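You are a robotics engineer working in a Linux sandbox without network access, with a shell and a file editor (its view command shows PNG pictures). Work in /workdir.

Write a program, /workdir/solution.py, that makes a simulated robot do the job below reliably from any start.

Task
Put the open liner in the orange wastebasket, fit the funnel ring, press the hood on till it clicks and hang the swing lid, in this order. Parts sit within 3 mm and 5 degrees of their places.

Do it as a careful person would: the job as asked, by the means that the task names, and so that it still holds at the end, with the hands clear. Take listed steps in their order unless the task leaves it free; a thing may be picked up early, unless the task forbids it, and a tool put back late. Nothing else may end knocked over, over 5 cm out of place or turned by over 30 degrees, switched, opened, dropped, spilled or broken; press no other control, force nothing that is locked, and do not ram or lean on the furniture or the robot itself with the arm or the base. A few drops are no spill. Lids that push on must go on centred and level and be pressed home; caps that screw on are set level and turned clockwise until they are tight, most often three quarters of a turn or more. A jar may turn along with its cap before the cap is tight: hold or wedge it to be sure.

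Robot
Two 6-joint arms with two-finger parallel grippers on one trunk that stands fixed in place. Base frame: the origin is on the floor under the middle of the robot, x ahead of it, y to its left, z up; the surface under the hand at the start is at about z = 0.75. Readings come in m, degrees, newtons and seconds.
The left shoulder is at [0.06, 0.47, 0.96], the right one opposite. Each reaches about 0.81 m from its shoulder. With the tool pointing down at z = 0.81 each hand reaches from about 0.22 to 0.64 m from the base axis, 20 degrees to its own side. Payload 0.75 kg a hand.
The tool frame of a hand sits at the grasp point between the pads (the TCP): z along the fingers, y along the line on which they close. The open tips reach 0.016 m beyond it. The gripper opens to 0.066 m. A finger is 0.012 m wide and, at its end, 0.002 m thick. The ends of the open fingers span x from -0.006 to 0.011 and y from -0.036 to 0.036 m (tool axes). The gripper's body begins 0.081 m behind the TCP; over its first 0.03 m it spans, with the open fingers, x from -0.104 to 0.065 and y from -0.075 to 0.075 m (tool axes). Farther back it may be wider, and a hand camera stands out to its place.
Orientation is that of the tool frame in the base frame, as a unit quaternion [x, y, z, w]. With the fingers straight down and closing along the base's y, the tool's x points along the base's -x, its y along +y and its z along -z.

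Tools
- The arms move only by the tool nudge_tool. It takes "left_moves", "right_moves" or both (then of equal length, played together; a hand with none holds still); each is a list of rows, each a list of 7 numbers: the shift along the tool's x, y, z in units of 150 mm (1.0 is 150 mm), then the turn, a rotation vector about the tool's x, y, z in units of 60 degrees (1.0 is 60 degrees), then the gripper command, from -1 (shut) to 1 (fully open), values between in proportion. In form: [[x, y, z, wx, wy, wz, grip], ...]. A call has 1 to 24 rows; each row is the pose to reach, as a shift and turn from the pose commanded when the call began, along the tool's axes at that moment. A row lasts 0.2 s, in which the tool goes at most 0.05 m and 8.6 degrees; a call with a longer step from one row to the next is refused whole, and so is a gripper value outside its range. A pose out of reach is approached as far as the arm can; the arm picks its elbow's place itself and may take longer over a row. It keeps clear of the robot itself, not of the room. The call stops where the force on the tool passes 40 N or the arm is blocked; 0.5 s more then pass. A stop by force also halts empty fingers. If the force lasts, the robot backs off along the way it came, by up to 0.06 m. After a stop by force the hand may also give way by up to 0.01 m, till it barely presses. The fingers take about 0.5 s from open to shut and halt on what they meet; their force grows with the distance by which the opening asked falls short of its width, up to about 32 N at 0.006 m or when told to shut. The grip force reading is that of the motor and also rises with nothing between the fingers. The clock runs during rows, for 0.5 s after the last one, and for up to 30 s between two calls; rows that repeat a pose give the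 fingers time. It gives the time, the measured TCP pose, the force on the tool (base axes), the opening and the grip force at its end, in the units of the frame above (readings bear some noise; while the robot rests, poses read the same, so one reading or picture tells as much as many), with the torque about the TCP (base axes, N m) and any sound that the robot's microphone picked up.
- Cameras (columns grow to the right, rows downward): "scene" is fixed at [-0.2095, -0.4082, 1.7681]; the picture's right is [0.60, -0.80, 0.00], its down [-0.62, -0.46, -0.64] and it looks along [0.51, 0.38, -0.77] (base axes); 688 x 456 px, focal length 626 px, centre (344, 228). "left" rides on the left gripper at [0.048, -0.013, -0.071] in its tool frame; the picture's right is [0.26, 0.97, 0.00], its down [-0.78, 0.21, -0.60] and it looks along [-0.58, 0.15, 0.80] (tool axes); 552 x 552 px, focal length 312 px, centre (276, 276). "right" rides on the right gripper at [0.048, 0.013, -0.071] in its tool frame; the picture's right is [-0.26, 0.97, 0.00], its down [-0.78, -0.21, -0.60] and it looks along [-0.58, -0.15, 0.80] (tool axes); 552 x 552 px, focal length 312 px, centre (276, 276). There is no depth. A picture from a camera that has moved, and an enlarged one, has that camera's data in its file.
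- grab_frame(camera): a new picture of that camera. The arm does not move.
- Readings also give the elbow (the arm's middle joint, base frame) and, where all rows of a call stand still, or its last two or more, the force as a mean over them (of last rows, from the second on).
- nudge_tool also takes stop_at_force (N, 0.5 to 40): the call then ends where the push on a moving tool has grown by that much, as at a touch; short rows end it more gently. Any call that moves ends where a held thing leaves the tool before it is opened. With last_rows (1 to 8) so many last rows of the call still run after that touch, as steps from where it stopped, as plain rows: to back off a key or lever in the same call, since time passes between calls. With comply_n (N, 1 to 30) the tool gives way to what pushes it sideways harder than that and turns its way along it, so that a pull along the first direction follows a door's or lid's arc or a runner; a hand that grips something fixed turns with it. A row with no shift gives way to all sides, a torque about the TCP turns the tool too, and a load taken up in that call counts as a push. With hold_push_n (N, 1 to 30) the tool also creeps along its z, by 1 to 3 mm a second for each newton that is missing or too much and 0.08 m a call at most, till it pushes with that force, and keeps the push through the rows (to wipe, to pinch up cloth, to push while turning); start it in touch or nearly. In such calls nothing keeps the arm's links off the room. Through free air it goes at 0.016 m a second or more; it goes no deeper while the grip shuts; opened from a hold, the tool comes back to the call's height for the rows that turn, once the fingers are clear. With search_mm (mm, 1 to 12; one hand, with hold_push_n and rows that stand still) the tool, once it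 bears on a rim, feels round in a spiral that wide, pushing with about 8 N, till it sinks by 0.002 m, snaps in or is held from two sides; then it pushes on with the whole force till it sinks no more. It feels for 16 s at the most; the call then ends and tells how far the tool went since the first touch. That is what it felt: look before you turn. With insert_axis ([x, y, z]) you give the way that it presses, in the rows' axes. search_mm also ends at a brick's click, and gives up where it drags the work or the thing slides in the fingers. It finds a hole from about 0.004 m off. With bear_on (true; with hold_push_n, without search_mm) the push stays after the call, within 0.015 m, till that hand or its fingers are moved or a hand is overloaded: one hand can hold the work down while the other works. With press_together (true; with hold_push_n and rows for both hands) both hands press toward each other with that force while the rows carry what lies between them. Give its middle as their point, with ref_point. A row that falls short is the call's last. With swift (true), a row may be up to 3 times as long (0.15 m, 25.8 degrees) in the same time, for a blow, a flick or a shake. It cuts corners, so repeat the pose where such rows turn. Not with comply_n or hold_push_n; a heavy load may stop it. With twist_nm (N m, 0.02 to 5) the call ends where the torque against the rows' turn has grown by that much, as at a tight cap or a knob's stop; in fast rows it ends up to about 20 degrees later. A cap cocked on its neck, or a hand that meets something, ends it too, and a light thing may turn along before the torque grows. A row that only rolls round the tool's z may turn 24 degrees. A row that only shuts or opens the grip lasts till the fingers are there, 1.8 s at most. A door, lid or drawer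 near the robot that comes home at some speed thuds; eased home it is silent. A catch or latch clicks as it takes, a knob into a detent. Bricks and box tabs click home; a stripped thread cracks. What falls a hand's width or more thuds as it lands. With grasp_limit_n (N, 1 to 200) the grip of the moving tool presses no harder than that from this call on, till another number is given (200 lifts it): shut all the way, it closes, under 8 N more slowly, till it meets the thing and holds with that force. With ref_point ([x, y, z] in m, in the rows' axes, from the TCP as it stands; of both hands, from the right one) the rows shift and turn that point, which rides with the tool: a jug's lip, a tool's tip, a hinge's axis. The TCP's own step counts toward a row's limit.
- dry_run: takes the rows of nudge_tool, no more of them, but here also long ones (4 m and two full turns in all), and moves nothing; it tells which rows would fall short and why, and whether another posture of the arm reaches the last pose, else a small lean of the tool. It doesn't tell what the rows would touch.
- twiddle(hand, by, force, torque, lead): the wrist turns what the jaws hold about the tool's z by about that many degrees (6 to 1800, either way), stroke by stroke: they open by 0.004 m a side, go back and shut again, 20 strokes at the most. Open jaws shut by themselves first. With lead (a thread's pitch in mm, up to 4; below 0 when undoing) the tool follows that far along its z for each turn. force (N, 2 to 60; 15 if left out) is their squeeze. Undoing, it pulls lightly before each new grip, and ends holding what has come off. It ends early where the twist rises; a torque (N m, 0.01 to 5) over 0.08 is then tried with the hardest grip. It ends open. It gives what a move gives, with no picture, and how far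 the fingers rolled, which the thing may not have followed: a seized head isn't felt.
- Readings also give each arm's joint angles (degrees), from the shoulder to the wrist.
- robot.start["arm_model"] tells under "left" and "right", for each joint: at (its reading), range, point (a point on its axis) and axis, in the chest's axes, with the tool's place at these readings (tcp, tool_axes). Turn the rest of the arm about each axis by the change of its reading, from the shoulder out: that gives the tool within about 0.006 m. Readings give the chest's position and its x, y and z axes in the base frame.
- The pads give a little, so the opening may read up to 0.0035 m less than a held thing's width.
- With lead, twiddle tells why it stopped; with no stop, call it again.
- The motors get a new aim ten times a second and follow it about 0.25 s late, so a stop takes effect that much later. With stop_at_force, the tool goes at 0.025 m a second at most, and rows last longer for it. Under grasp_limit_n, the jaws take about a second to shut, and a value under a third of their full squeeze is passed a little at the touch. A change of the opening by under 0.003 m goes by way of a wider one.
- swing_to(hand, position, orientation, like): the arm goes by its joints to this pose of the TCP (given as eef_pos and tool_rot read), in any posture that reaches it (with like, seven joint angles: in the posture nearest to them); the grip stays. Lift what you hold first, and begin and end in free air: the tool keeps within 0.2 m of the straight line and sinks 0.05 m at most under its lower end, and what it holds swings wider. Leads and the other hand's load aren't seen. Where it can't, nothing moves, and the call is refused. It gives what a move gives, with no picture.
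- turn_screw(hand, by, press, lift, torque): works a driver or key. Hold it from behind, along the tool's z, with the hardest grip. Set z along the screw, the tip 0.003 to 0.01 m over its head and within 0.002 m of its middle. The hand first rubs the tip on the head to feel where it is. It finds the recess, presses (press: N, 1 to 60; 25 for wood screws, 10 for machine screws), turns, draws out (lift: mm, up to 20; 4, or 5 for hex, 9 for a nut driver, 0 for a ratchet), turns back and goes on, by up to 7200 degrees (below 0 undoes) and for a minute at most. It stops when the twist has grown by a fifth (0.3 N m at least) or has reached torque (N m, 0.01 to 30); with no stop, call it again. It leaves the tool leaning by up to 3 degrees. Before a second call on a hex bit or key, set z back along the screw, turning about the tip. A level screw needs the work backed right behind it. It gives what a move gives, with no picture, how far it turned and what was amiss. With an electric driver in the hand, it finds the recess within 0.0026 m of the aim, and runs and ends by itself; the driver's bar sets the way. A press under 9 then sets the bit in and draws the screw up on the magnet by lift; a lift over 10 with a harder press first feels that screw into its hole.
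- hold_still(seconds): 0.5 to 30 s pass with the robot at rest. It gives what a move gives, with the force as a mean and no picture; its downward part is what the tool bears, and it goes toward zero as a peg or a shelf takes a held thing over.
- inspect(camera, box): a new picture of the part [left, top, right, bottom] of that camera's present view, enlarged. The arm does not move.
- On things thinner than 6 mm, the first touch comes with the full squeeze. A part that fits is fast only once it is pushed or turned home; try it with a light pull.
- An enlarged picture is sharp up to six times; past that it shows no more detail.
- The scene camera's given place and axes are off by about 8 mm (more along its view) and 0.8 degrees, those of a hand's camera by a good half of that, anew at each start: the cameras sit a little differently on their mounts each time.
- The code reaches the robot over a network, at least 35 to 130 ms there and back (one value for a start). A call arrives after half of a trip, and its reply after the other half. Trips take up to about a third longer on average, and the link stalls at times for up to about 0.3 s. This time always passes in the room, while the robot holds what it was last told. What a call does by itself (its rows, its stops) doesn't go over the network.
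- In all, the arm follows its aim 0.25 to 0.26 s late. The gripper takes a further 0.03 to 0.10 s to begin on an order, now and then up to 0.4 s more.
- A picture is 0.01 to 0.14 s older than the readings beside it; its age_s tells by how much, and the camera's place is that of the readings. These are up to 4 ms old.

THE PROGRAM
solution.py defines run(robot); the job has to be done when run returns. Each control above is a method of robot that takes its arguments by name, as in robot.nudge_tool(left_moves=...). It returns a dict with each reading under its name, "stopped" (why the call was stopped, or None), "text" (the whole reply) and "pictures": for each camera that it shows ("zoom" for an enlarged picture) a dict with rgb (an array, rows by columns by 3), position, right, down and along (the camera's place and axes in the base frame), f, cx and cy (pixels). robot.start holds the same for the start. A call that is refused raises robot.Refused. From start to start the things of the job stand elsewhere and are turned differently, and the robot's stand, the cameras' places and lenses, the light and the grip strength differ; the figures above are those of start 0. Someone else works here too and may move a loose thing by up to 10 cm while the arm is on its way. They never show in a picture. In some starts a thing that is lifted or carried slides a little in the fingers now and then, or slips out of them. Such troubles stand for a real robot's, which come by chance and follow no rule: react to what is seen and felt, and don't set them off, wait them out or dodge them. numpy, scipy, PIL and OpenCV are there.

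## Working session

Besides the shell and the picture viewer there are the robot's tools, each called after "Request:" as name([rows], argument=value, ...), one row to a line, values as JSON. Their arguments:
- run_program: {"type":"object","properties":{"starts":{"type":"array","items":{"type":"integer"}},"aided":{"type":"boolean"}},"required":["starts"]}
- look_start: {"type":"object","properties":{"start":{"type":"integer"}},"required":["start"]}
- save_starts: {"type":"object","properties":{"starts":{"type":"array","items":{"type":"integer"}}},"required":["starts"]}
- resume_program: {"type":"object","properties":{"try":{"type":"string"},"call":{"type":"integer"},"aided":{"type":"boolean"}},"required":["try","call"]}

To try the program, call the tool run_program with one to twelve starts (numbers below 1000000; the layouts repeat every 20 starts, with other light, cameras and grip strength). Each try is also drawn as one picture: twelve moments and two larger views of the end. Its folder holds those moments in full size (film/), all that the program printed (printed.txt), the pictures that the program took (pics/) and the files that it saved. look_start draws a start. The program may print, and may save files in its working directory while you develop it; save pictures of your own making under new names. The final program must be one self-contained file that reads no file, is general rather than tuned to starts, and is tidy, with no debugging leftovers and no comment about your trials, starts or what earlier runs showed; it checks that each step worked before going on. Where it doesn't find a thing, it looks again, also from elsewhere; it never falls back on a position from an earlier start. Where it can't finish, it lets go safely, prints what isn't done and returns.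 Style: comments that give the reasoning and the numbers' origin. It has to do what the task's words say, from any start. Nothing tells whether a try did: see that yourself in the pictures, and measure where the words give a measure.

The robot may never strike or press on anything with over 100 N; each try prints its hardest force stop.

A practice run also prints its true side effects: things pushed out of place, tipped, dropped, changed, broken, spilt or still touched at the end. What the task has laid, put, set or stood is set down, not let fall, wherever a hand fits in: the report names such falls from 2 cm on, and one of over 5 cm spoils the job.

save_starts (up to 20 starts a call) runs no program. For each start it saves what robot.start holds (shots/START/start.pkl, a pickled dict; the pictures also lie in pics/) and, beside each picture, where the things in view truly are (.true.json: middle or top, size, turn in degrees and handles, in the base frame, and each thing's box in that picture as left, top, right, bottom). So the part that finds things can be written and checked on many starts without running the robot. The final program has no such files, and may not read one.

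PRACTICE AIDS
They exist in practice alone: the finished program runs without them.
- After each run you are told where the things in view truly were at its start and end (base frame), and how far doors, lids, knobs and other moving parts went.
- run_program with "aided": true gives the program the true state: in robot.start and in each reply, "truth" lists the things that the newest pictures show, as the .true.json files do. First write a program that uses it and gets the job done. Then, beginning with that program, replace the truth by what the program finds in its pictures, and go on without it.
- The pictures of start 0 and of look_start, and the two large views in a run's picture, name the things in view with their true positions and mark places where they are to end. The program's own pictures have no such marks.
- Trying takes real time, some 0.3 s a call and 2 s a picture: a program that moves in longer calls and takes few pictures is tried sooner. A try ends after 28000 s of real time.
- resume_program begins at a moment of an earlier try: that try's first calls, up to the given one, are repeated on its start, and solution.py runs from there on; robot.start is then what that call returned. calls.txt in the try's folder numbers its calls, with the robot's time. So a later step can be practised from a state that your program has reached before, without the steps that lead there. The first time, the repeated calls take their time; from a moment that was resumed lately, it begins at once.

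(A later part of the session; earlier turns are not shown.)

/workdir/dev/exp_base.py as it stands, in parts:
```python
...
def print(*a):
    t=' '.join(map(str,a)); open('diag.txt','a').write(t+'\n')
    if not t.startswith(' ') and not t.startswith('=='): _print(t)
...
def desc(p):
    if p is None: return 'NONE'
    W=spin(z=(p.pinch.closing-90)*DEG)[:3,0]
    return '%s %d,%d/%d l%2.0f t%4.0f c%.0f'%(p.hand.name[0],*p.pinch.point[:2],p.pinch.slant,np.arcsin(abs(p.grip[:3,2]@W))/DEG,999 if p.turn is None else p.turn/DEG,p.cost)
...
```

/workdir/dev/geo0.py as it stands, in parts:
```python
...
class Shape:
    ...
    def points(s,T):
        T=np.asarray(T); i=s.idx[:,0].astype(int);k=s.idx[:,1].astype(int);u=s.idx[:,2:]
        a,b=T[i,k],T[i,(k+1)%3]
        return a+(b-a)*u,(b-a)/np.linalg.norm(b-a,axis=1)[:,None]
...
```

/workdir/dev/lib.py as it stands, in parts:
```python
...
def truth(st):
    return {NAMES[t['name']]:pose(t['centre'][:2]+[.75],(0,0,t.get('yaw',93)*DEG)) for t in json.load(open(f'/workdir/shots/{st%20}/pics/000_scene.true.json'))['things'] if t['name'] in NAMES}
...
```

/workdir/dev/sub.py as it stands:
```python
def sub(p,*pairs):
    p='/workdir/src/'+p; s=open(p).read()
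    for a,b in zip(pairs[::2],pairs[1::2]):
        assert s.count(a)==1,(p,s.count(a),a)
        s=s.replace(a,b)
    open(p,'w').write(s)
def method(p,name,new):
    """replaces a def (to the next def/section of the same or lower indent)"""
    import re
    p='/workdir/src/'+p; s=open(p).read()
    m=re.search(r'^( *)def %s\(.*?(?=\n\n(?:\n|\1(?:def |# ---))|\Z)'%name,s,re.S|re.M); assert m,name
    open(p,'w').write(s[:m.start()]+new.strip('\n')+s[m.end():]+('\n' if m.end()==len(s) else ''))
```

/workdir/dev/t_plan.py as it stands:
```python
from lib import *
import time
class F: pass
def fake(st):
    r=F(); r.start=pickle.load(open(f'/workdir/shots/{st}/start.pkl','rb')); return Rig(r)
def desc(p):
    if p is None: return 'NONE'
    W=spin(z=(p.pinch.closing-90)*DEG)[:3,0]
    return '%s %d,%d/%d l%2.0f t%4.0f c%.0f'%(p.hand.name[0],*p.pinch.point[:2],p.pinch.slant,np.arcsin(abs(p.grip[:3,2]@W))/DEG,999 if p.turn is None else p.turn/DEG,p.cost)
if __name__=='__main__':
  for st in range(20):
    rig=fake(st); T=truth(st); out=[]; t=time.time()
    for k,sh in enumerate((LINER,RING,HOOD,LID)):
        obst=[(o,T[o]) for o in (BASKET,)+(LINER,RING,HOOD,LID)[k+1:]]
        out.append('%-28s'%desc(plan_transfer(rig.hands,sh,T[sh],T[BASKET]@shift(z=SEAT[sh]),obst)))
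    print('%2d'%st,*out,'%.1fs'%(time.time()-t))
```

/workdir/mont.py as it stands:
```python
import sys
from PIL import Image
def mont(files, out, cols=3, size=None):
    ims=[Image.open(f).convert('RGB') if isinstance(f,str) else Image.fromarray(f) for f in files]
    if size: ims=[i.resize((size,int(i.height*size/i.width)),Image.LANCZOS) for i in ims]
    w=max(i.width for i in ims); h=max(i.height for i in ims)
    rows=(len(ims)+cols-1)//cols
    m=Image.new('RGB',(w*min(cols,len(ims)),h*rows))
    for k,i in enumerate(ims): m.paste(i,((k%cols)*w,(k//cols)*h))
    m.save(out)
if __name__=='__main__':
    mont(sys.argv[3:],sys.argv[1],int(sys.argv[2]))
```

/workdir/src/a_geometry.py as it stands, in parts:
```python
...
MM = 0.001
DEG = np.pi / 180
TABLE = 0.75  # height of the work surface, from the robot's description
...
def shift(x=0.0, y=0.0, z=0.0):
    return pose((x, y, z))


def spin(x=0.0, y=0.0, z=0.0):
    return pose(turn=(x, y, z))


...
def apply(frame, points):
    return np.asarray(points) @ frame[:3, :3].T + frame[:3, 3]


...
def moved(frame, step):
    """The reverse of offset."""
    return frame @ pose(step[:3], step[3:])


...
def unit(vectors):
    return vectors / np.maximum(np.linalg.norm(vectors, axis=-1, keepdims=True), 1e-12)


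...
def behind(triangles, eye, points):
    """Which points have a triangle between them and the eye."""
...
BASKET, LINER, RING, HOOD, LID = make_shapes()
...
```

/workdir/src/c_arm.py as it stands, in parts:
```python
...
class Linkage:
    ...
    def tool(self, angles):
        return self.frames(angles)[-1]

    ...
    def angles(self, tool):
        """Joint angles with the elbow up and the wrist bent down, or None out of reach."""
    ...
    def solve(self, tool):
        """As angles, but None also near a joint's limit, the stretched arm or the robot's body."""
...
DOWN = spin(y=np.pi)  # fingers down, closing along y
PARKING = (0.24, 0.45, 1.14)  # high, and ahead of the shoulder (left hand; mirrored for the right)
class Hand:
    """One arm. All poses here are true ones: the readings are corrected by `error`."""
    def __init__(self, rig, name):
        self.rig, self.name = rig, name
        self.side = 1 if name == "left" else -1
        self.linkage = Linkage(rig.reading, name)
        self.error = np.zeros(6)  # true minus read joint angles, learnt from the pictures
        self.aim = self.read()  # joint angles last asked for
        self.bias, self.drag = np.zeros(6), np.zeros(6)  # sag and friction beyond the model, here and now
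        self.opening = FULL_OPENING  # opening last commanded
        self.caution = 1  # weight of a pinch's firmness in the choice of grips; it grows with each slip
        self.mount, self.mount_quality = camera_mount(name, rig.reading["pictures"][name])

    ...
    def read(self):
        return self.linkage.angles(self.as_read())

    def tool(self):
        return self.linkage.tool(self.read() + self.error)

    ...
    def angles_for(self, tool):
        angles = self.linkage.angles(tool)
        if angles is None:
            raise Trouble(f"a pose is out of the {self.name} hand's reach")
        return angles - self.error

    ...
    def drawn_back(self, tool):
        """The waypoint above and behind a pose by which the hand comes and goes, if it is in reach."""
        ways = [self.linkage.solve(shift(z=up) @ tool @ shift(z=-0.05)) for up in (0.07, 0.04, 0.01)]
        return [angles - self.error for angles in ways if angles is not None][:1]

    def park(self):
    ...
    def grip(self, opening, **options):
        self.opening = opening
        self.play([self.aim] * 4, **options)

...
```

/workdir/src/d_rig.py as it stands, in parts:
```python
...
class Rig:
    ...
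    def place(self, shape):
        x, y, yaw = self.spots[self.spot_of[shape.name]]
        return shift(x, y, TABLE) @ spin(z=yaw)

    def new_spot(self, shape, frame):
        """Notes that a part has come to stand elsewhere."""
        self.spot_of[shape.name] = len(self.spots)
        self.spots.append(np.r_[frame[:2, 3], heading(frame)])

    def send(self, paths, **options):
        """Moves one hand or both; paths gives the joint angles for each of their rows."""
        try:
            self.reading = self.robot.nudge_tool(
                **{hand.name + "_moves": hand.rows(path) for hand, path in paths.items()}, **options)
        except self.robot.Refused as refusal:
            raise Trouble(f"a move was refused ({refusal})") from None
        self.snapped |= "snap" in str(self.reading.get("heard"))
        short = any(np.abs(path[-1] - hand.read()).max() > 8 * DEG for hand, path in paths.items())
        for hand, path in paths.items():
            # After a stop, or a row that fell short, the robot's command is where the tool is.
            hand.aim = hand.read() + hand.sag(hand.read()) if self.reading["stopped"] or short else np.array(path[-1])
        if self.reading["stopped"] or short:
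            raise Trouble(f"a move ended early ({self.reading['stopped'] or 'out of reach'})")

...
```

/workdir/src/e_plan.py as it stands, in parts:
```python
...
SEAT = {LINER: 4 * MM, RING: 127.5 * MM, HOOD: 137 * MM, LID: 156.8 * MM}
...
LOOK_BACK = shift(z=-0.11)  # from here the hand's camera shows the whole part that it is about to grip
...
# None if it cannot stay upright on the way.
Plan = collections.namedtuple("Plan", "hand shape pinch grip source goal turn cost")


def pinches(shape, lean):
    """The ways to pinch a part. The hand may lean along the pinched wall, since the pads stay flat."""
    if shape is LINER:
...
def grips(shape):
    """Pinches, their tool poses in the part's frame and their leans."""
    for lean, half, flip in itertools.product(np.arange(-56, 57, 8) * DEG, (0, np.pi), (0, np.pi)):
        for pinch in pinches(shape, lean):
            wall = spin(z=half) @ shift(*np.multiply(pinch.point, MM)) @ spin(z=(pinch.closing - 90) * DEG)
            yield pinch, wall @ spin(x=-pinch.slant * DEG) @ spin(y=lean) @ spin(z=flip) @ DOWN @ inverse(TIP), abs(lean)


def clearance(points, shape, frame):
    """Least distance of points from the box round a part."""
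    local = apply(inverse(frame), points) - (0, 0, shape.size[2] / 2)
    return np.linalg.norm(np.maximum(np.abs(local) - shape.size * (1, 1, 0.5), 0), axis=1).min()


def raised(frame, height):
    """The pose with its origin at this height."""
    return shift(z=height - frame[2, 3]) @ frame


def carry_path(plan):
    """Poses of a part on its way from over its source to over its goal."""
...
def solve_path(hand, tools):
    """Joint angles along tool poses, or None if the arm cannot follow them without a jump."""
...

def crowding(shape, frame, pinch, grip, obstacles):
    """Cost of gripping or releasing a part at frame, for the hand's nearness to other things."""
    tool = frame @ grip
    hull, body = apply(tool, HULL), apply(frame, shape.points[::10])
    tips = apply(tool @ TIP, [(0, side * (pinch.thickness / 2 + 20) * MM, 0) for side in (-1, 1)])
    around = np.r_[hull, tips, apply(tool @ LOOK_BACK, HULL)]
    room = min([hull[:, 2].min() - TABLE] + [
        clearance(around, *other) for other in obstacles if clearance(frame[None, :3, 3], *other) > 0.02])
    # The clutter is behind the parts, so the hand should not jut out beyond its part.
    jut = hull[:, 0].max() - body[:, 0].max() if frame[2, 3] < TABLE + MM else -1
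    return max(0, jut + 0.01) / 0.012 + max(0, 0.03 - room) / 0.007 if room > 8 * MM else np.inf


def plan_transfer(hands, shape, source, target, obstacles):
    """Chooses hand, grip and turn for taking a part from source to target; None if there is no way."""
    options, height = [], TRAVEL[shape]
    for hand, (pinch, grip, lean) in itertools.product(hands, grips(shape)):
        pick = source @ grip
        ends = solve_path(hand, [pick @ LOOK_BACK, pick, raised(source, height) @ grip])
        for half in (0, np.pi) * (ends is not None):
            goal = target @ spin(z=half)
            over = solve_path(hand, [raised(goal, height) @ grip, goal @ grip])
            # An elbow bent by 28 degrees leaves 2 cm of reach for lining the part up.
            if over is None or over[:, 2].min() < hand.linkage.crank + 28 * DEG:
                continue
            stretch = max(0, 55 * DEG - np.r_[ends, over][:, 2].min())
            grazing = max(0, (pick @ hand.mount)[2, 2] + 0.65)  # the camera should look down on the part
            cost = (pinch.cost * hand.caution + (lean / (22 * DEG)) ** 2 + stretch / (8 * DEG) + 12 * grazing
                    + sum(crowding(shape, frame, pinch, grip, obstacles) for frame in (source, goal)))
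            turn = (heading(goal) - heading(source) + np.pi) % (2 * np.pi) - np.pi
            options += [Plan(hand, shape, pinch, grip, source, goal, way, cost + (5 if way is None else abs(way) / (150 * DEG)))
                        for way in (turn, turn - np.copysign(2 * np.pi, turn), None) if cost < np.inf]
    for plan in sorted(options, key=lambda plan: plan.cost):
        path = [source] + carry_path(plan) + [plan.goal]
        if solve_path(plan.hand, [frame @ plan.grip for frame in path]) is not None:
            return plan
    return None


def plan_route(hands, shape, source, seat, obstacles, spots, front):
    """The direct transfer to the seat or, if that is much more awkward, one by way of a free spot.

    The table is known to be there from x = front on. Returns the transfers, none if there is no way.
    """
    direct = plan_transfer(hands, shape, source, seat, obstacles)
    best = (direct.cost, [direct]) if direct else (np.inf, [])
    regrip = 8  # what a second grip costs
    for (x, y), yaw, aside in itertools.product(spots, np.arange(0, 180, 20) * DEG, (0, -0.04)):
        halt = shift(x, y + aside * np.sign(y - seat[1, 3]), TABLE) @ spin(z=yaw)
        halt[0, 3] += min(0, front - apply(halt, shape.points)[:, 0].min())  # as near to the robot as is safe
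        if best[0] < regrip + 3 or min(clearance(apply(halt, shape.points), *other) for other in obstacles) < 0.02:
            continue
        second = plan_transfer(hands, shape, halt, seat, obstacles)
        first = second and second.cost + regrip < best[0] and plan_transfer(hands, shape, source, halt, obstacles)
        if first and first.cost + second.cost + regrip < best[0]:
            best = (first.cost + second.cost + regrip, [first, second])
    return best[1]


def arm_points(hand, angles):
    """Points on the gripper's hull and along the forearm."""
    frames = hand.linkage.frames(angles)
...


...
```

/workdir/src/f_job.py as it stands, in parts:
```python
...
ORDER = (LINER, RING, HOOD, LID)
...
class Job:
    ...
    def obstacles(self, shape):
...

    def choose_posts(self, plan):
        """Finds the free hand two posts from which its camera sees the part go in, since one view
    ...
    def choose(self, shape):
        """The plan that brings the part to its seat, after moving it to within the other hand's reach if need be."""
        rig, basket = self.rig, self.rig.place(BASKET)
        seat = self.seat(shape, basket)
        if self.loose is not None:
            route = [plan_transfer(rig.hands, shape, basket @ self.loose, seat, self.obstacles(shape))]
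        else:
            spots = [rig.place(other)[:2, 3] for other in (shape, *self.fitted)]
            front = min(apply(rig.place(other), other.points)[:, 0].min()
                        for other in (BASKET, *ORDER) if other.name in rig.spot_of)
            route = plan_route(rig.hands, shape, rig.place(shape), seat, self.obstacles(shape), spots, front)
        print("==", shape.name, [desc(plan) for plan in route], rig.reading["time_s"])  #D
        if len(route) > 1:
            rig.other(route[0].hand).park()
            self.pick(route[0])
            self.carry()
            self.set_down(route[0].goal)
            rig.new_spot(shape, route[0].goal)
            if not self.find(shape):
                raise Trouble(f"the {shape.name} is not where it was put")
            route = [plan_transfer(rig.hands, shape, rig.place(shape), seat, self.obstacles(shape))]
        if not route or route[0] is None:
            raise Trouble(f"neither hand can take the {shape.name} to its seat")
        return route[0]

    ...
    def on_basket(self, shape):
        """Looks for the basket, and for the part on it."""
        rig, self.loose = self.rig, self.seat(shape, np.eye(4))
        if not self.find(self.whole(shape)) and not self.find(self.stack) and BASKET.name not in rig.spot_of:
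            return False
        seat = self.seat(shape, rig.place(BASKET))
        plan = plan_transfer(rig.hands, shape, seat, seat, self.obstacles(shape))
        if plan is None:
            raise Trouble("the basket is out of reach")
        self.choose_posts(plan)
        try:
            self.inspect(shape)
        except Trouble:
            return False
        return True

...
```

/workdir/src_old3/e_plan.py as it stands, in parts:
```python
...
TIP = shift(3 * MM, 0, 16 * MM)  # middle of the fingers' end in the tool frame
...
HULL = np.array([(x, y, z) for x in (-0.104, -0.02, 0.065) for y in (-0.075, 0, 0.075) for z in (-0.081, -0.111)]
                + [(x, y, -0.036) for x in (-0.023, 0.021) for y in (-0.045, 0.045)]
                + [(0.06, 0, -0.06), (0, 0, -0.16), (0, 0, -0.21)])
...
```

View /workdir/v/two.png

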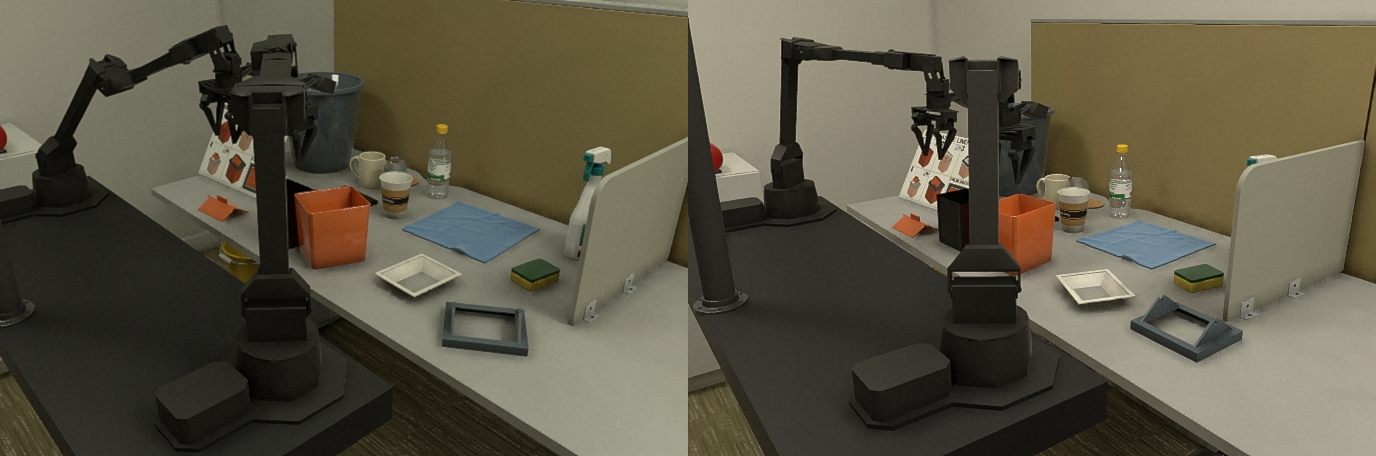

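```bash
cd /workdir/dev; cat > t_tmp.py <<'E'
from lib import *
def ray(st,u,v):
    d=pickle.load(open(f'/workdir/shots/{st}/start.pkl','rb'))['pictures']['scene']
    return np.array(d['position']), np.array(d['along'])+np.array(d['right'])*(u-d['cx'])/d['f']+np.array(d['down'])*(v-d['cy'])/d['f']
def on(st,u,v,ax=2,val=.75):
    e,r=ray(st,u,v); return e+r*(val-e[ax])/r[ax]
for st,pts,top in ((3,((572,324),(668,257),(535,280),(395,215)),(640,158)),(14,((538,321),(652,268),(510,284),(383,230)),(610,152))):
    P=[on(st,*p).round(3) for p in pts]; print(st,P,on(st,*top,1,P[0][1]).round(3))
for st in range(20):
    T=truth(st); print(st,' '.join('%s %.2f,%.2f'%(s.name[-4:],*T[s][:2,3]) for s in (LID,LINER,BASKET,RING,HOOD)))
E
python3 t_tmp.py
```

```text
3 [array([ 0.671, -0.638,  0.75 ]), array([ 1.111, -0.641,  0.75 ]), array([ 0.769, -0.487,  0.75 ]), array([ 0.788, -0.019,  0.75 ])] [ 0.829 -0.638  1.071]
14 [array([ 0.621, -0.487,  0.75 ]), array([ 1.077, -0.476,  0.75 ]), array([ 0.722, -0.334,  0.75 ]), array([0.734, 0.133, 0.75 ])] [ 0.801 -0.487  1.072]
0  lid 0.28,0.47 iner 0.32,0.20 sket 0.40,0.02 ring 0.33,-0.17 hood 0.35,-0.37
1  lid 0.34,0.35 iner 0.37,0.20 sket 0.40,0.03 ring 0.39,-0.17 hood 0.47,-0.35
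2  lid 0.41,0.29 iner 0.37,0.15 sket 0.45,-0.03 ring 0.41,-0.25 hood 0.41,-0.47
3  lid 0.43,0.31 iner 0.47,0.06 sket 0.48,-0.10 ring 0.55,-0.32 hood 0.50,-0.54
4  lid 0.34,0.30 iner 0.37,0.10 sket 0.43,-0.07 ring 0.37,-0.23 hood 0.38,-0.40
5  lid 0.40,0.28 iner 0.42,0.10 sket 0.46,-0.07 ring 0.53,-0.30 hood 0.44,-0.50
6  lid 0.44,0.43 iner 0.47,0.20 sket 0.57,0.01 ring 0.48,-0.19 hood 0.49,-0.40
7  lid 0.37,0.27 iner 0.42,0.06 sket 0.39,-0.10 ring 0.52,-0.34 hood 0.49,-0.61
8  lid 0.30,0.33 iner 0.32,0.20 sket 0.42,0.03 ring 0.44,-0.17 hood 0.38,-0.37
9  lid 0.35,0.40 iner 0.37,0.20 sket 0.42,0.02 ring 0.42,-0.16 hood 0.44,-0.41
10  lid 0.34,0.30 iner 0.37,0.15 sket 0.38,-0.00 ring 0.46,-0.23 hood 0.39,-0.42
11  lid 0.37,0.48 iner 0.42,0.20 sket 0.40,0.05 ring 0.47,-0.16 hood 0.43,-0.33
12  lid 0.31,0.30 iner 0.37,0.10 sket 0.34,-0.09 ring 0.42,-0.30 hood 0.41,-0.54
13  lid 0.36,0.17 iner 0.37,0.06 sket 0.40,-0.10 ring 0.41,-0.35 hood 0.40,-0.57
14  lid 0.37,0.39 iner 0.42,0.20 sket 0.45,0.01 ring 0.47,-0.24 hood 0.50,-0.48
15  lid 0.33,0.31 iner 0.37,0.10 sket 0.40,-0.10 ring 0.42,-0.29 hood 0.46,-0.52
16  lid 0.30,0.32 iner 0.32,0.20 sket 0.32,0.03 ring 0.38,-0.21 hood 0.36,-0.39
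17  lid 0.39,0.34 iner 0.42,0.20 sket 0.50,0.05 ring 0.44,-0.15 hood 0.50,-0.44
18  lid 0.39,0.25 iner 0.42,0.10 sket 0.49,-0.04 ring 0.44,-0.25 hood 0.45,-0.46
19  lid 0.27,0.29 iner 0.32,0.10 sket 0.34,-0.06 ring 0.34,-0.28 hood 0.33,-0.54
```

```bash
cd /workdir/dev; cat > t_route.py <<'E'
from t_plan import *
from multiprocessing import Pool
Hand.park=lambda s:None
CL=pickle.load(open('clutter.pkl','rb'))
def clutter(st,T):
    cx,cy=T[LINER][0,3]+.30,T[LINER][1,3]-.085
    g=lambda *r:np.array(list(itertools.product(*[np.linspace(a,b,int((b-a)/.01)+1) for a,b in r])))
    L=CL.get(st,{}).get('basket leaflet') or dict(centre=[cx-.16,cy+.46],yaw=-87)
    lf=np.array([(x,-.08+.08*h/.213,h) for x,h,_ in g((-.165,.165),(0,.213),(0,0))])
    return {'div':g((cx-.12,cx+.3),(cy-.615,cy-.615),(.75,1.07)),'leaf':apply(shift(*L['centre'][:2],.75)@spin(z=L['yaw']*DEG),lf),'cup':g((cx-.045,cx+.045),(cy-.045,cy+.045),(.862,.862))}
from scipy.spatial import cKDTree
DENSE=np.array([(x,y,z) for x in np.linspace(-.104,.065,7) for y in np.linspace(-.075,.075,6) for z in (-.081,-.111)]+[(0,y,z) for y in (-.04,.04) for z in (0,-.04)])
def swept(plan):
    h=plan.hand; look=plan.source@plan.grip@LOOK_BACK; goal=h.angles_for(look); park=h.angles_for(shift(*np.multiply(PARKING,(1,h.side,1)))@DOWN); park[5]=goal[5]
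    way=[park,*h.drawn_back(look),goal,h.angles_for(plan.source@plan.grip)]+[h.angles_for(f@plan.grip) for f in carry_path(plan)]+[h.angles_for(plan.goal@plan.grip)]
    way=np.concatenate([np.linspace(a,b,6) for a,b in zip(way,way[1:])])
    return np.concatenate([np.r_[apply(h.linkage.tool(a),DENSE),arm_points(h,a)] for a in way]+[apply(f,plan.shape.points[::5]) for f in carry_path(plan)])
def one(st):
    rig=fake(st); T=truth(st); out=[]; t=time.time(); front=min(apply(f,s.points)[:,0].min() for s,f in T.items())
    job=Job.__new__(Job); job.rig=rig; job.stack=BASKET; rig.new_spot(BASKET,T[BASKET]); C={k:cKDTree(v) for k,v in clutter(st,T).items()}
    for k,sh in enumerate(ORDER):
        obst=[(o,T[o]) for o in (BASKET,)+ORDER[k+1:]]
        r=plan_route(rig.hands,sh,T[sh],T[BASKET]@shift(z=SEAT[sh]),obst,[T[o][:2,3] for o in ORDER[:k+1]],front)
        near=''
        if r:
            P=np.concatenate([swept(p) for p in r]); near=''.join(' !%s%d'%(n,d/MM) for n,c in C.items() for d in [c.query(P)[0].min()] if d<.035)
        if len(r)!=1 or r[0].cost>11 or near or (sh is RING and r[0].pinch.slant==30): out.append(sh.name[-4:]+' '+' + '.join(map(desc,r))+near)
        if r and VIEWS:
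            try: job.choose_posts(r[-1])
            except Trouble: out.append(sh.name+' NOVIEW'); continue
            e=[unit((v@job.observer.mount)[:3,3]-apply(T[BASKET],(0,0,.17))) for v,_ in job.posts]
            a=np.arccos(np.clip(e[0]@e[-1],-1,1))/DEG
            if a<22: out.append('%s views %d'%(sh.name[-5:],a))
    return '%2d '%st+' | '.join(out)+' %.0fs'%(time.time()-t)
VIEWS='v' in sys.argv
if __name__=='__main__':
    with Pool(2) as p:
        for l in p.imap(one,[int(a) for a in sys.argv[1:] if a!='v'] or range(20)): print(l)
E
time python3 t_route.py
```

```text
 0 ring r 0,47/40 l 0 t 999 c18 8s
 1 ring r 20,52/30 l 8 t -55 c15 3s
 2  lid l 0,0/0 l 8 t   8 c0 + l 0,0/0 l40 t 999 c8 !leaf28 9s
 3 iner l -24,46/0 l48 t 999 c34 !leaf19 |  lid l 0,0/0 l24 t 999 c10 + r 0,0/0 l48 t -21 c10 6s
 4 iner r -35,46/0 l32 t -95 c19 | ring r 62,0/35 l16 t 999 c23 |  lid l 0,0/0 l40 t  84 c18 !leaf0 10s
 5 iner l 30,46/0 l40 t 999 c22 | ring r 60,0/40 l16 t  12 c12 !div5 |  lid l 0,0/0 l40 t  34 c12 11s
 6 iner l 30,46/0 l40 t  18 c17 | hood r 61,0/0 l 0 t   4 c0 + r 61,0/0 l40 t  31 c4 |  lid l 0,0/0 l48 t  15 c10 !leaf32 3s
 7 iner l 35,46/0 l32 t  -1 c13 | ring r 60,0/40 l24 t -46 c17 !div3 | hood r 61,0/0 l 0 t  72 c0 !div14 11s
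 8  1s
 9  1s
10  1s
11 ring r 65,0/30 l 0 t  99 c12 1s
12 iner l 48,46/0 l 0 t   7 c0 + r -45,46/0 l 8 t -89 c5 | ring r 0,47/40 l16 t -13 c13 !div29 |  lid l 0,0/0 l32 t  32 c10 !leaf29 15s
13  lid l 0,0/0 l40 t   9 c7 !leaf1 1s
14 ring r 0,52/30 l 0 t 123 c11 | hood r 61,0/0 l16 t 100 c4 !div18 |  lid l 0,0/0 l48 t -82 c12 5s
15 iner r -39,46/0 l24 t-107 c16 |  lid l 0,0/0 l56 t -98 c19 13s
16 ring r 65,-20/30 l 0 t  70 c15 |  lid l 0,0/0 l 0 t  55 c1 !leaf16 8s
17 iner l 60,-25/0 l24 t -73 c12 | hood r 61,0/0 l16 t  69 c1 + r 61,0/0 l48 t  20 c8 !div8 4s
18 iner l -48,46/0 l 8 t -73 c4 + r 35,46/0 l32 t -35 c15 |  lid l 0,0/0 l48 t 999 c15 7s
19 ring r 60,0/40 l 0 t -65 c13 12s
real	1m10.155s
user	2m10.128s
sys	0m1.238s
```

```bash
cd /workdir/dev; cat > ed.py <<'E'
from sub import *
method('e_plan.py','crowding','''
def crowding(frame, pinch, grip, obstacles):
    """Cost of gripping or releasing a part at frame, for the hand's nearness to the table and other parts."""
    tool = frame @ grip
    hull = apply(tool, HULL)
    tips = apply(tool @ TIP, [(0, side * (pinch.thickness / 2 + 20) * MM, 0) for side in (-1, 1)])
    around = np.r_[hull, tips, apply(tool @ LOOK_BACK, HULL)]
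    room = min([hull[:, 2].min() - TABLE] + [
        clearance(around, *other) for other in obstacles if clearance(frame[None, :3, 3], *other) > 0.02])
    return max(0, 0.03 - room) / 0.007 if room > 8 * MM else np.inf


def trespass(tools, row):
    """Cost of these tool poses for how far the hand gets behind the row of parts (the basket first).

    The clutter stands there. Behind the basket it is low; towards the desk's ends, up to 1.07 m.
    """
    x, y, z = np.concatenate([apply(tool, HULL) for tool in tools]).T
    rear = np.array(sorted((frame[1, 3], apply(frame, shape.points)[:, 0].max()) for shape, frame in row))
    low = z < np.where(np.abs(y - row[0][1][1, 3]) < 0.3, 0.9, 1.1)
    return ((x - np.interp(y, *rear.T))[low].max(initial=0) / 0.018) ** 2
''')
sub('e_plan.py','crowding(shape, frame, pinch, grip, obstacles) for','crowding(frame, pinch, grip, obstacles) for',
'''    for plan in sorted(options, key=lambda plan: plan.cost):
        path = [source] + carry_path(plan) + [plan.goal]
        if solve_path(plan.hand, [frame @ plan.grip for frame in path]) is not None:
            return plan
    return None
''','''    best = None
    for plan in sorted(options, key=lambda plan: plan.cost):
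        if best and best.cost < plan.cost:
            break
        hand, look = plan.hand, source @ plan.grip @ LOOK_BACK
        tools = [frame @ plan.grip for frame in (source, *carry_path(plan), plan.goal)]
        approach = [look, *map(hand.linkage.tool, hand.drawn_back(look))]
        cost = plan.cost + hand.caution * trespass(approach + tools, [*obstacles, (shape, source)])
        if (not best or cost < best.cost) and solve_path(hand, tools) is not None:
            best = plan._replace(cost=cost)
    return best
''')
sub('c_arm.py',"self.caution = 1  # weight of a pinch's firmness in the choice of grips; it grows with each slip","self.caution = 1  # weight of firmness and clearance in the choice of grips; it grows with each mishap")
sub('d_rig.py','''        if self.reading["stopped"] or short:
            raise''','''            hand.caution += bool(self.reading["stopped"])
        if self.reading["stopped"] or short:
            raise''')
E
python3 ed.py; time python3 t_route.py
```

```text
 0 ring r -20,52/30 l 8 t 999 c65 15s
 1 ring r 20,52/30 l 8 t -55 c15 3s
 2  lid l 0,0/0 l 0 t 288 c2 + l 0,0/0 l40 t -10 c4 !leaf14 10s
 3 iner l -24,46/0 l48 t 999 c59 !leaf19 |  lid l 0,0/0 l24 t -95 c7 + r 0,0/0 l48 t -21 c10 7s
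 4 iner r -35,46/0 l32 t -95 c19 | ring r 65,-20/30 l 0 t 999 c53 |  lid l 0,0/0 l 8 t -94 c2 + l 0,0/0 l40 t  -2 c8 15s
 5 iner l 30,46/0 l40 t  39 c22 | ring r 62,20/35 l32 t  12 c74 !div13 16s
 6 iner l 30,46/0 l40 t  18 c17 | hood r 61,0/0 l 0 t   4 c0 + r 61,0/0 l40 t  31 c4 |  lid l 0,0/0 l48 t 999 c13 11s
 7 iner l 35,46/0 l32 t  -1 c14 | ring r 20,52/30 l 0 t 102 c14 + r 60,0/40 l 8 t  32 c2 | hood r 61,0/0 l 0 t  72 c0 !div14 22s
 8  1s
 9  1s
10  1s
11 ring r 65,0/30 l 0 t  99 c12 2s
12 iner l 48,46/0 l 0 t   7 c0 + r -45,46/0 l 8 t -89 c5 | ring r 20,52/30 l 8 t  -4 c42 + r 0,47/40 l 8 t  -9 c4 25s
13  lid l 0,0/0 l40 t   9 c6 !leaf1 1s
14 ring r 0,52/30 l 0 t 123 c11 | hood r 61,0/0 l16 t 100 c3 !div18 1s
15 iner r -39,46/0 l24 t-107 c16 |  lid l 0,0/0 l56 t -98 c17 14s
16 ring r 65,-20/30 l 0 t  70 c15 |  lid l 0,0/0 l 0 t  55 c1 !leaf16 12s
17 iner l 60,-25/0 l24 t -73 c12 | hood r 61,0/0 l 8 t  69 c1 + r 61,0/0 l48 t  20 c8 !div8 4s
18 iner l 48,46/0 l 8 t -73 c2 + r 35,46/0 l32 t -35 c15 |  lid l 0,0/0 l48 t  67 c15 10s
19 ring r 65,0/30 l32 t -65 c41 25s
real	1m51.260s
user	3m11.629s
sys	0m1.733s
```

```bash
cd /workdir/dev; cat > ed.py <<'E'
from sub import *
method('e_plan.py','trespass','''
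def trespass(tools, middle):
    """Cost of these tool poses for how deep the hand gets into the zones where the desk's clutter is.

    They are counted from the middle of the row of parts, with 3 cm to spare: a leaflet leans at the
    desk's left end, a tall divider stands at the right end, and cups stand behind.
    """
    x, y, z = (np.concatenate([apply(tool, HULL) for tool in tools]) - (*middle, TABLE)).T
    zones = ((x - 0.37 * z, y - 0.34, 0.24 - z), (x - 0.13, -y - 0.45, 0.35 - z), (x - 0.2, 0.14 - z))
    return (max(np.min(zone, 0).max(initial=0) for zone in zones) / 0.012) ** 2
''')
sub('e_plan.py','trespass(approach + tools, [*obstacles, (shape, source)])','trespass(approach + tools, desk.middle)',
'def plan_transfer(hands, shape, source, target, obstacles):','def plan_transfer(hands, shape, source, target, desk):',
'crowding(frame, pinch, grip, obstacles) for','crowding(frame, pinch, grip, desk.things) for',
'''Plan = collections.namedtuple("Plan", "hand shape pinch grip source goal turn cost")
''','''Plan = collections.namedtuple("Plan", "hand shape pinch grip source goal turn cost")
# What is on the desk: the other things (shape and pose), the spots that parts have left free, and
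# the middle (x, y) and the front (x) of the row in which they all stood.
Desk = collections.namedtuple("Desk", "things spots middle front")
''','''def plan_route(hands, shape, source, seat, obstacles, spots, front):''','def plan_route(hands, shape, source, seat, desk):',
'''    The table is known to be there from x = front on. Returns the transfers, none if there is no way.''','''    Returns the transfers, none if there is no way.''',
'direct = plan_transfer(hands, shape, source, seat, obstacles)','direct = plan_transfer(hands, shape, source, seat, desk)',
'itertools.product(spots, np','itertools.product(desk.spots, np','min(0, front - apply','min(0, desk.front - apply',
'*other) for other in obstacles) < 0.02:\n            continue\n        second = plan_transfer(hands, shape, halt, seat, obstacles)','*other) for other in desk.things) < 0.02:\n            continue\n        second = plan_transfer(hands, shape, halt, seat, desk)',
'source, halt, obstacles)','source, halt, desk)')
method('f_job.py','obstacles','''
    def desk(self, shape):
        """What is around when this part is moved."""
        rig = self.rig
        places = {other: rig.place(other) for other in (self.stack, *ORDER) if other.name in rig.spot_of}
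        return Desk([entry for entry in places.items() if entry[0] not in (shape, *self.fitted)],
                    [places[other][:2, 3] for other in (shape, *self.fitted) if other in places],
                    np.mean([frame[:2, 3] for frame in places.values()], 0),
                    min(apply(frame, other.points)[:, 0].min() for other, frame in places.items()))
''')
sub('f_job.py','basket @ self.loose, seat, self.obstacles(shape))]','basket @ self.loose, seat, self.desk(shape))]',
'''            spots = [rig.place(other)[:2, 3] for other in (shape, *self.fitted)]
            front = min(apply(rig.place(other), other.points)[:, 0].min()
                        for other in (BASKET, *ORDER) if other.name in rig.spot_of)
            route = plan_route(rig.hands, shape, rig.place(shape), seat, self.obstacles(shape), spots, front)
''','''            route = plan_route(rig.hands, shape, rig.place(shape), seat, self.desk(shape))
''','rig.place(shape), seat, self.obstacles(shape))]','rig.place(shape), seat, self.desk(shape))]','seat, seat, self.obstacles(shape))','seat, seat, self.desk(shape))')
E
python3 ed.py; python3 - <<'E'
s=open('t_route.py').read()
s=s.replace("rig.new_spot(BASKET,T[BASKET]);","[rig.new_spot(*e) for e in T.items()];")
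s=s.replace("        obst=[(o,T[o]) for o in (BASKET,)+ORDER[k+1:]]\n","        job.fitted={o:None for o in ORDER[:k]}\n").replace("obst,[T[o][:2,3] for o in ORDER[:k+1]],front)","job.desk(sh))")
open('t_route.py','w').write(s)
E
time python3 t_route.py
```

```text
 0 hood r 61,0/0 l 8 t  -3 c1 !div34 1s
 1  1s
 2  lid l 0,0/0 l16 t 108 c1 + l 0,0/0 l40 t -10 c3 9s
 3 iner l -24,46/0 l48 t  66 c31 |  lid l 0,0/0 l24 t  85 c6 + r 0,0/0 l48 t -21 c10 8s
 4 iner r -35,46/0 l32 t -95 c19 | ring r 62,0/35 l16 t 999 c13 |  lid l 0,0/0 l 0 t  86 c1 + l 0,0/0 l40 t  -2 c7 13s
 5 iner l 30,46/0 l40 t 999 c22 | ring r 60,0/40 l16 t  12 c19 !div5 16s
 6 iner l 30,46/0 l40 t  18 c17 | hood r 61,0/0 l 0 t   4 c0 + r 61,0/0 l40 t  31 c4 |  lid l 0,0/0 l48 t  15 c8 !leaf32 5s
 7 iner l 35,46/0 l32 t  -1 c13 | ring r 20,52/30 l 0 t 122 c13 + r 60,0/40 l 0 t  12 c2 | hood r 61,0/0 l 0 t  72 c0 !div14 24s
 8  1s
 9  1s
10  1s
11 ring r 65,0/30 l 0 t  99 c12 2s
12 iner l 48,46/0 l 0 t   7 c0 + r -45,46/0 l 8 t -89 c5 | ring r 20,52/30 l 8 t -13 c16 22s
13  lid l 0,0/0 l40 t   9 c12 !leaf1 10s
14 ring r 0,52/30 l 0 t 123 c11 | hood r 61,0/0 l16 t 100 c3 !div18 1s
15 iner r -39,46/0 l24 t-107 c16 |  lid l 0,0/0 l56 t -98 c16 12s
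16 ring r 65,-20/30 l 0 t  70 c15 |  lid l 0,0/0 l 8 t  55 c0 !leaf11 14s
17 hood r 61,0/0 l 0 t  69 c0 + r 61,0/0 l48 t  20 c8 !div8 3s
18 iner l -30,46/0 l40 t  72 c23 |  lid l 0,0/0 l48 t 999 c13 7s
19  1s
real	1m20.701s
user	2m34.039s
sys	0m1.426s
```

```bash
cd /workdir/dev; cat > t_tmp.py <<'E'
from t_route import *
def setup(st,k):
    rig=fake(st); T=truth(st); job=Job.__new__(Job); job.rig=rig; job.stack=BASKET; [rig.new_spot(*e) for e in T.items()]
    job.fitted={o:None for o in ORDER[:k]}; return rig,T,job,job.desk(ORDER[k])
for st,k,name in ((5,1,'div'),(13,3,'leaf'),(17,2,'div'),(7,2,'div'),(16,3,'leaf')):
    rig,T,job,desk=setup(st,k); sh=ORDER[k]; r=plan_route(rig.hands,sh,T[sh],T[BASKET]@shift(z=SEAT[sh]),desk)
    C=cKDTree(clutter(st,T)[name]); P=swept(r[0]); d,i=C.query(P); j=d.argmin()
    print(st,desc(r[0]),'src',T[sh][:2,3],'mid',desk.middle,'pt',P[j].round(3),'clutter',C.data[i[j]].round(3),'frac %.2f'%(j/len(P)))
rig,T,job,desk=setup(5,1); hand=rig.right; source=T[RING]; target=T[BASKET]@shift(z=SEAT[RING]); out=[]
for pinch,grip,lean in grips(RING):
    if pinch.cost>2.5: continue
    pick=source@grip; A=[hand.linkage.angles(t) for t in (pick@LOOK_BACK,pick,raised(source,.975)@grip)]
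    if any(a is None for a in A) or lean>.5: continue
    n=unit((source@grip@TIP-source)[:2,3])
    if n[0]<-.7 and pinch.slant==40: print(pinch.point[:2],'lean %d'%(lean/DEG),[(a/DEG).round()[3:] for a in A],[hand.linkage.solve(t) is not None for t in (pick@LOOK_BACK,pick,raised(source,.975)@grip)],'%.1f'%crowding(source,pinch,grip,desk.things))
print(hand.linkage.limits/DEG)
E
python3 t_tmp.py
```

```text
5 r 60,0/40 l16 t  12 c19 src [ 0.53  -0.297] mid [ 0.4516 -0.096 ] pt [ 0.604 -0.594  0.993] clutter [ 0.6   -0.595  0.99 ] frac 0.04
13 l 0,0/0 l40 t   9 c12 src [0.364 0.17 ] mid [ 0.3898 -0.1588] pt [0.431 0.388 0.873] clutter [0.432 0.388 0.872] frac 0.10
17 r 61,0/0 l 0 t  69 c0 src [ 0.502 -0.442] mid [ 0.4504 -0.0008] pt [ 0.593 -0.492  0.95 ] clutter [ 0.6   -0.495  0.95 ] frac 0.76
7 r 61,0/0 l 0 t  72 c0 src [ 0.489 -0.608] mid [ 0.4376 -0.1432] pt [ 0.586 -0.644  0.953] clutter [ 0.6   -0.645  0.95 ] frac 0.76
16 l 0,0/0 l 8 t  55 c0 src [0.296 0.324] mid [ 0.3362 -0.0084] pt [0.374 0.4   0.9  ] clutter [0.374 0.412 0.902] frac 0.15
(0, np.float64(47.81539824501537)) lean 24 [array([ 68.,  48., 168.]), array([ 85.,  40., 158.]), array([  51.,   55., -153.])] [False, True, True] inf
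(20, np.float64(47.81539824501537)) lean 24 [array([ 70.,  46., 168.]), array([ 89.,  38., 156.]), array([  51.,   53., -151.])] [True, True, True] inf
(0, np.float64(47.81539824501537)) lean 24 [array([ 67.,  49., -12.]), array([ 84.,  40., -21.]), array([51., 56., 27.])] [True, True, True] inf
(20, np.float64(47.81539824501537)) lean 24 [array([ 70.,  47., -12.]), array([ 88.,  39., -23.]), array([51., 53., 28.])] [True, True, True] inf
(0, np.float64(47.81539824501537)) lean 16 [array([ 74.,  37., 167.]), array([ 97.,  31., 151.]), array([  45.,   46., -146.])] [True, True, True] inf
(20, np.float64(47.81539824501537)) lean 16 [array([ 77.,  35., 166.]), array([102.,  29., 148.]), array([  44.,   44., -143.])] [True, True, True] inf
(0, np.float64(47.81539824501537)) lean 16 [array([ 74.,  38., -13.]), array([ 95.,  31., -29.]), array([45., 47., 33.])] [True, True, True] inf
(20, np.float64(47.81539824501537)) lean 16 [array([ 77.,  36., -14.]), array([100.,  30., -31.]), array([44., 44., 36.])] [True, True, True] inf
(0, np.float64(47.81539824501537)) lean 8 [array([ 84.,  25., 163.]), array([115.,  23., 137.]), array([  35.,   38., -135.])] [True, True, True] inf
(20, np.float64(47.81539824501537)) lean 8 [array([ 88.,  23., 162.]), array([121.,  22., 133.]), array([  33.,   36., -131.])] [True, True, True] inf
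(0, np.float64(47.81539824501537)) lean 8 [array([ 83.,  26., -17.]), array([113.,  23., -42.]), array([36., 38., 44.])] [True, True, True] inf
(20, np.float64(47.81539824501537)) lean 8 [array([ 87.,  24., -18.]), array([119.,  22., -45.]), array([34., 36., 48.])] [True, True, True] inf
(0, np.float64(47.81539824501537)) lean 0 [array([104.,  13., 150.]), array([145.,  17., 112.]), array([  19.,   31., -118.])] [False, True, True] inf
(20, np.float64(47.81539824501537)) lean 0 [array([114.,  10., 145.]), array([154.,  17., 107.]), array([  15.,   29., -112.])] [False, True, True] inf
(0, np.float64(47.81539824501537)) lean 0 [array([102.,  13., -28.]), array([143.,  17., -66.]), array([20., 31., 60.])] [False, True, True] inf
(20, np.float64(47.81539824501537)) lean 0 [array([111.,  11., -33.]), array([151.,  17., -72.]), array([16., 30., 66.])] [False, True, True] inf
(0, np.float64(47.81539824501537)) lean 8 [array([-161.,    7.,   64.]), array([-174.,   17.,   77.]), array([ -4.,  27., -94.])] [False, False, True] inf
(20, np.float64(47.81539824501537)) lean 8 [array([-140.,    8.,   47.]), array([-166.,   17.,   72.]), array([ -9.,  27., -87.])] [False, True, True] inf
(0, np.float64(47.81539824501537)) lean 8 [array([-168.,    7., -110.]), array([-176.,   17., -102.]), array([-2., 27., 84.])] [False, False, True] inf
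(20, np.float64(47.81539824501537)) lean 8 [array([-145.,    8., -129.]), array([-168.,   17., -107.]), array([-7., 27., 91.])] [False, False, True] inf
(0, np.float64(47.81539824501537)) lean 16 [array([-112.,   19.,   25.]), array([-142.,   22.,   51.]), array([-28.,  29., -68.])] [True, True, True] inf
(20, np.float64(47.81539824501537)) lean 16 [array([-106.,   21.,   22.]), array([-136.,   23.,   48.]), array([-32.,  31., -62.])] [True, True, True] 2.6
(0, np.float64(47.81539824501537)) lean 16 [array([-114.,   18., -155.]), array([-144.,   22., -129.]), array([-27.,  29., 110.])] [True, True, True] inf
(20, np.float64(47.81539824501537)) lean 16 [array([-107.,   20., -158.]), array([-138.,   23., -131.]), array([-31.,  30., 116.])] [True, True, True] inf
(0, np.float64(47.81539824501537)) lean 24 [array([-98.,  31.,  19.]), array([-122.,   30.,   37.]), array([-47.,  35., -48.])] [True, True, True] inf
(20, np.float64(47.81539824501537)) lean 24 [array([-93.,  33.,  18.]), array([-118.,   31.,   35.]), array([-48.,  37., -45.])] [True, True, True] inf
(0, np.float64(47.81539824501537)) lean 24 [array([ -99.,   31., -161.]), array([-124.,   29., -143.]), array([-46.,  34., 130.])] [True, True, True] inf
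(20, np.float64(47.81539824501537)) lean 24 [array([ -94.,   33., -162.]), array([-119.,   30., -144.]), array([-48.,  37., 134.])] [True, True, True] inf
[[-175. -104.    2. -175. -105. -175.]
 [ 175.   70.  178.  175.  126.  175.]]
```

```bash
cd /workdir/dev; cat > t_liner2.py <<'E'
from lib import *
for run in sys.argv[1:]:
    L=pickle.load(open(f'/workdir/runs/{run}/log.pkl','rb')); S=pickle.load(open(f'/workdir/runs/{run}/states.pkl','rb'))[1]
    k=[c for c,l,b in S if l=='release'][0]; print('##',run,k)
    for i in range(k-11,k+4):
        n,kw,r=L[i]; T={t['name']:t for t in r.get('truth',[])}
        if 'left_eef_pos' not in r or 'open liner' not in T: continue
        t,b=T['open liner'],T['orange wastebasket']; R=spin(z=-b['yaw']*DEG)[:3,:3]
        h='left' if 'left_moves' in kw else 'right'; c=np.array(b['centre'])
        print(i,(R@(t['centre']-c)/MM).round(1),t['top_z'],'tcp',(R@(r[h+'_eef_pos']-c)/MM).round(1),r[h+'_gripper_width'],b['centre'][:2],b['tilt'],b['yaw'])
E
python3 t_liner2.py 033_start125 033_start131 033_start128 033_start130
```

```text
## 033_start125 90
79 [  0.1  -2.8 148. ] 1.049 tcp [-203.1  100.   299.6] 0.0661 [0.463, -0.069] 0 132.0
81 [  2.2  -2.  127. ] 1.028 tcp [ 37.1  49.1 200.7] 0.0012 [0.463, -0.069] 0 132.0
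82 [  1.6  -2.8 101. ] 1.002 tcp [ 35.6  49.5 175.3] 0.0012 [0.463, -0.069] 0 132.0
83 [ 1.5 -1.3 82. ] 0.983 tcp [ 36.6  50.4 156. ] 0.0012 [0.463, -0.069] 0 132.0
84 [ 3.  -2.7 61. ] 0.962 tcp [ 37.7  48.6 135.1] 0.0012 [0.463, -0.069] 0 132.0
85 [ 2.3 -3.4 38. ] 0.939 tcp [ 36.6  48.7 111.5] 0.0012 [0.463, -0.069] 0 132.0
86 [ 2.2 -2.  18. ] 0.919 tcp [37.  50.  92.3] 0.0012 [0.463, -0.069] 0 132.0
87 [ 1.8 -7.  -1. ] 0.9 tcp [35.5 45.9 73.1] 0.0012 [0.463, -0.069] 0 132.0
88 [ 2.5 -7.7 -4. ] 0.898 tcp [36.3 44.5 69.6] 0.0012 [0.462, -0.07] 1 132.0
89 [ 1.8 -7.  -4. ] 0.898 tcp [36.3 45.  69.7] 0.0012 [0.462, -0.07] 1 132.0
90 [ 1.7 -8.4 -3. ] 0.898 tcp [36.7 43.9 70.7] 0.0012 [0.462, -0.069] 0 133.0
91 [  3.8  -6.2 -13. ] 0.888 tcp [36.9 42.7 69.5] 0.0041 [0.461, -0.07] 1 133.0
92 [  3.8  -6.2 -13. ] 0.886 tcp [37.9 50.8 91.9] 0.0043 [0.462, -0.069] 0 133.0
93 [  3.8  -6.2 -13. ] 0.886 tcp [38.2 50.  98.2] 0.0043 [0.462, -0.069] 0 133.0
## 033_start131 65
54 [ -0.7  -2.9 148. ] 1.051 tcp [-151.2  142.3  241.9] 0.066 [0.397, 0.046] 0 104.0
55 [  0.2  -3.2 148. ] 1.051 tcp [-151.9  142.6  241.4] 0.066 [0.397, 0.046] 0 104.0
57 [ -1.2  -4.9 126. ] 1.028 tcp [ 45.9  36.9 204.9] 0.0016 [0.397, 0.046] 0 104.0
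58 [  1.2  -3.4 103. ] 1.006 tcp [ 47.8  37.6 183.1] 0.0016 [0.397, 0.046] 0 104.0
59 [ 2.2 -3.6 80. ] 0.983 tcp [ 48.5  38.4 159.4] 0.0016 [0.397, 0.046] 0 104.0
60 [ 0.7 -1.2 60. ] 0.963 tcp [ 48.7  39.2 139.2] 0.0016 [0.397, 0.046] 0 104.0
61 [ 1.2 -3.4 37. ] 0.94 tcp [ 47.6  38.4 116.9] 0.0016 [0.397, 0.046] 0 104.0
62 [ 2.4 -2.7 15. ] 0.918 tcp [48.7 38.7 94.6] 0.0016 [0.397, 0.046] 0 104.0
63 [ 3.4 -2.9 -5. ] 0.897 tcp [50.4 38.9 73.4] 0.0016 [0.397, 0.046] 0 104.0
64 [ 1.  -4.4 -5. ] 0.897 tcp [48.5 38.1 73.4] 0.0016 [0.397, 0.046] 0 104.0
65 [ 2.7 -1.7 -5. ] 0.896 tcp [49.5 39.3 73.1] 0.0016 [0.397, 0.046] 0 104.0
66 [  2.9  -0.7 -12. ] 0.888 tcp [48.6 38.6 73.1] 0.0032 [0.397, 0.046] 0 104.0
67 [  4.4   1.  -13. ] 0.886 tcp [48.7 36.4 95.2] 0.0032 [0.397, 0.046] 0 104.0
68 [  4.4   1.  -13. ] 0.886 tcp [ 50.   37.  101.7] 0.0032 [0.397, 0.046] 0 104.0
## 033_start128 59
49 [ -0.9  -0.4 145. ] 1.045 tcp [ 159.7 -207.4  251.3] 0.066 [0.416, 0.029] 0 -112.0
50 [ -0.9  -0.4 145. ] 1.046 tcp [ 159.5 -206.7  252. ] 0.066 [0.416, 0.029] 0 -112.0
52 [ -0.2   3.2 121. ] 1.022 tcp [-50.1 -39.7 196.4] 0.0014 [0.416, 0.029] 0 -112.0
53 [ -0.6  -1.3 102. ] 1.002 tcp [-51.3 -43.4 177. ] 0.0014 [0.416, 0.029] 0 -112.0
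54 [-0.4  0.9 77. ] 0.977 tcp [-50.5 -42.  152. ] 0.0014 [0.416, 0.029] 0 -112.0
55 [-0.2 -2.2 56. ] 0.957 tcp [-51.5 -44.3 132. ] 0.0014 [0.416, 0.029] 0 -112.0
56 [ 0.4 -0.9 35. ] 0.936 tcp [-50.5 -43.6 110.3] 0.0014 [0.416, 0.029] 0 -112.0
57 [-1.3  0.6 15. ] 0.916 tcp [-51.8 -43.   90.4] 0.0014 [0.416, 0.029] 0 -112.0
58 [ 0.6  1.3 -7. ] 0.894 tcp [-49.6 -42.8  68.1] 0.0014 [0.416, 0.029] 0 -112.0
59 [ 0.  0. -7.] 0.894 tcp [-50.3 -43.4  67.9] 0.0014 [0.416, 0.029] 0 -112.0
60 [  0.6   1.3 -13. ] 0.886 tcp [-49.7 -42.6  68.1] 0.0044 [0.416, 0.029] 0 -112.0
61 [  0.6   1.3 -13. ] 0.886 tcp [-48.7 -42.5  93.7] 0.0044 [0.416, 0.029] 0 -112.0
62 [  0.6   1.3 -13. ] 0.886 tcp [-49.  -44.3 100.9] 0.0044 [0.416, 0.029] 0 -112.0
## 033_start130 77
66 [ -3.6   4.9 151. ] 1.053 tcp [-46.9 206.3 239.5] 0.0661 [0.373, -0.002] 0 153.0
68 [ -3.6   4.9 150. ] 1.053 tcp [-156.8  175.1  307.4] 0.0661 [0.373, -0.002] 0 153.0
69 [ -3.6   4.9 150. ] 1.053 tcp [-157.   175.2  308.1] 0.0661 [0.373, -0.002] 0 153.0
71 [ -4.9   3.1 129. ] 1.031 tcp [ 46.9 -39.8 208.2] 0.0011 [0.373, -0.002] 0 153.0
72 [ -1.4   4.9 106. ] 1.008 tcp [ 49.7 -38.7 185.9] 0.0011 [0.373, -0.002] 0 153.0
73 [-2.7  3.1 86. ] 0.989 tcp [ 48.7 -39.7 165.4] 0.0011 [0.373, -0.002] 0 153.0
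74 [-0.5  5.4 62. ] 0.964 tcp [ 50.1 -37.8 141.7] 0.0011 [0.373, -0.002] 0 153.0
75 [ 0.4  3.6 39. ] 0.942 tcp [ 51.  -39.8 119.2] 0.0011 [0.373, -0.002] 0 153.0
76 [-1.8  5.8 19. ] 0.922 tcp [ 49.3 -37.6  98.4] 0.0011 [0.373, -0.002] 0 153.0
77 [ 0.4  3.6 -5. ] 0.898 tcp [ 52.  -38.4  75.1] 0.0011 [0.373, -0.002] 0 153.0
78 [  0.9   0.5 -13. ] 0.887 tcp [ 52.4 -38.4  75.2] 0.0046 [0.373, -0.002] 0 153.0
79 [  0.9   0.5 -13. ] 0.886 tcp [ 52.4 -38.7  98.3] 0.0046 [0.373, -0.002] 0 153.0
80 [  0.9   0.5 -13. ] 0.886 tcp [ 54.2 -39.6 104.2] 0.0046 [0.373, -0.002] 0 153.0
```

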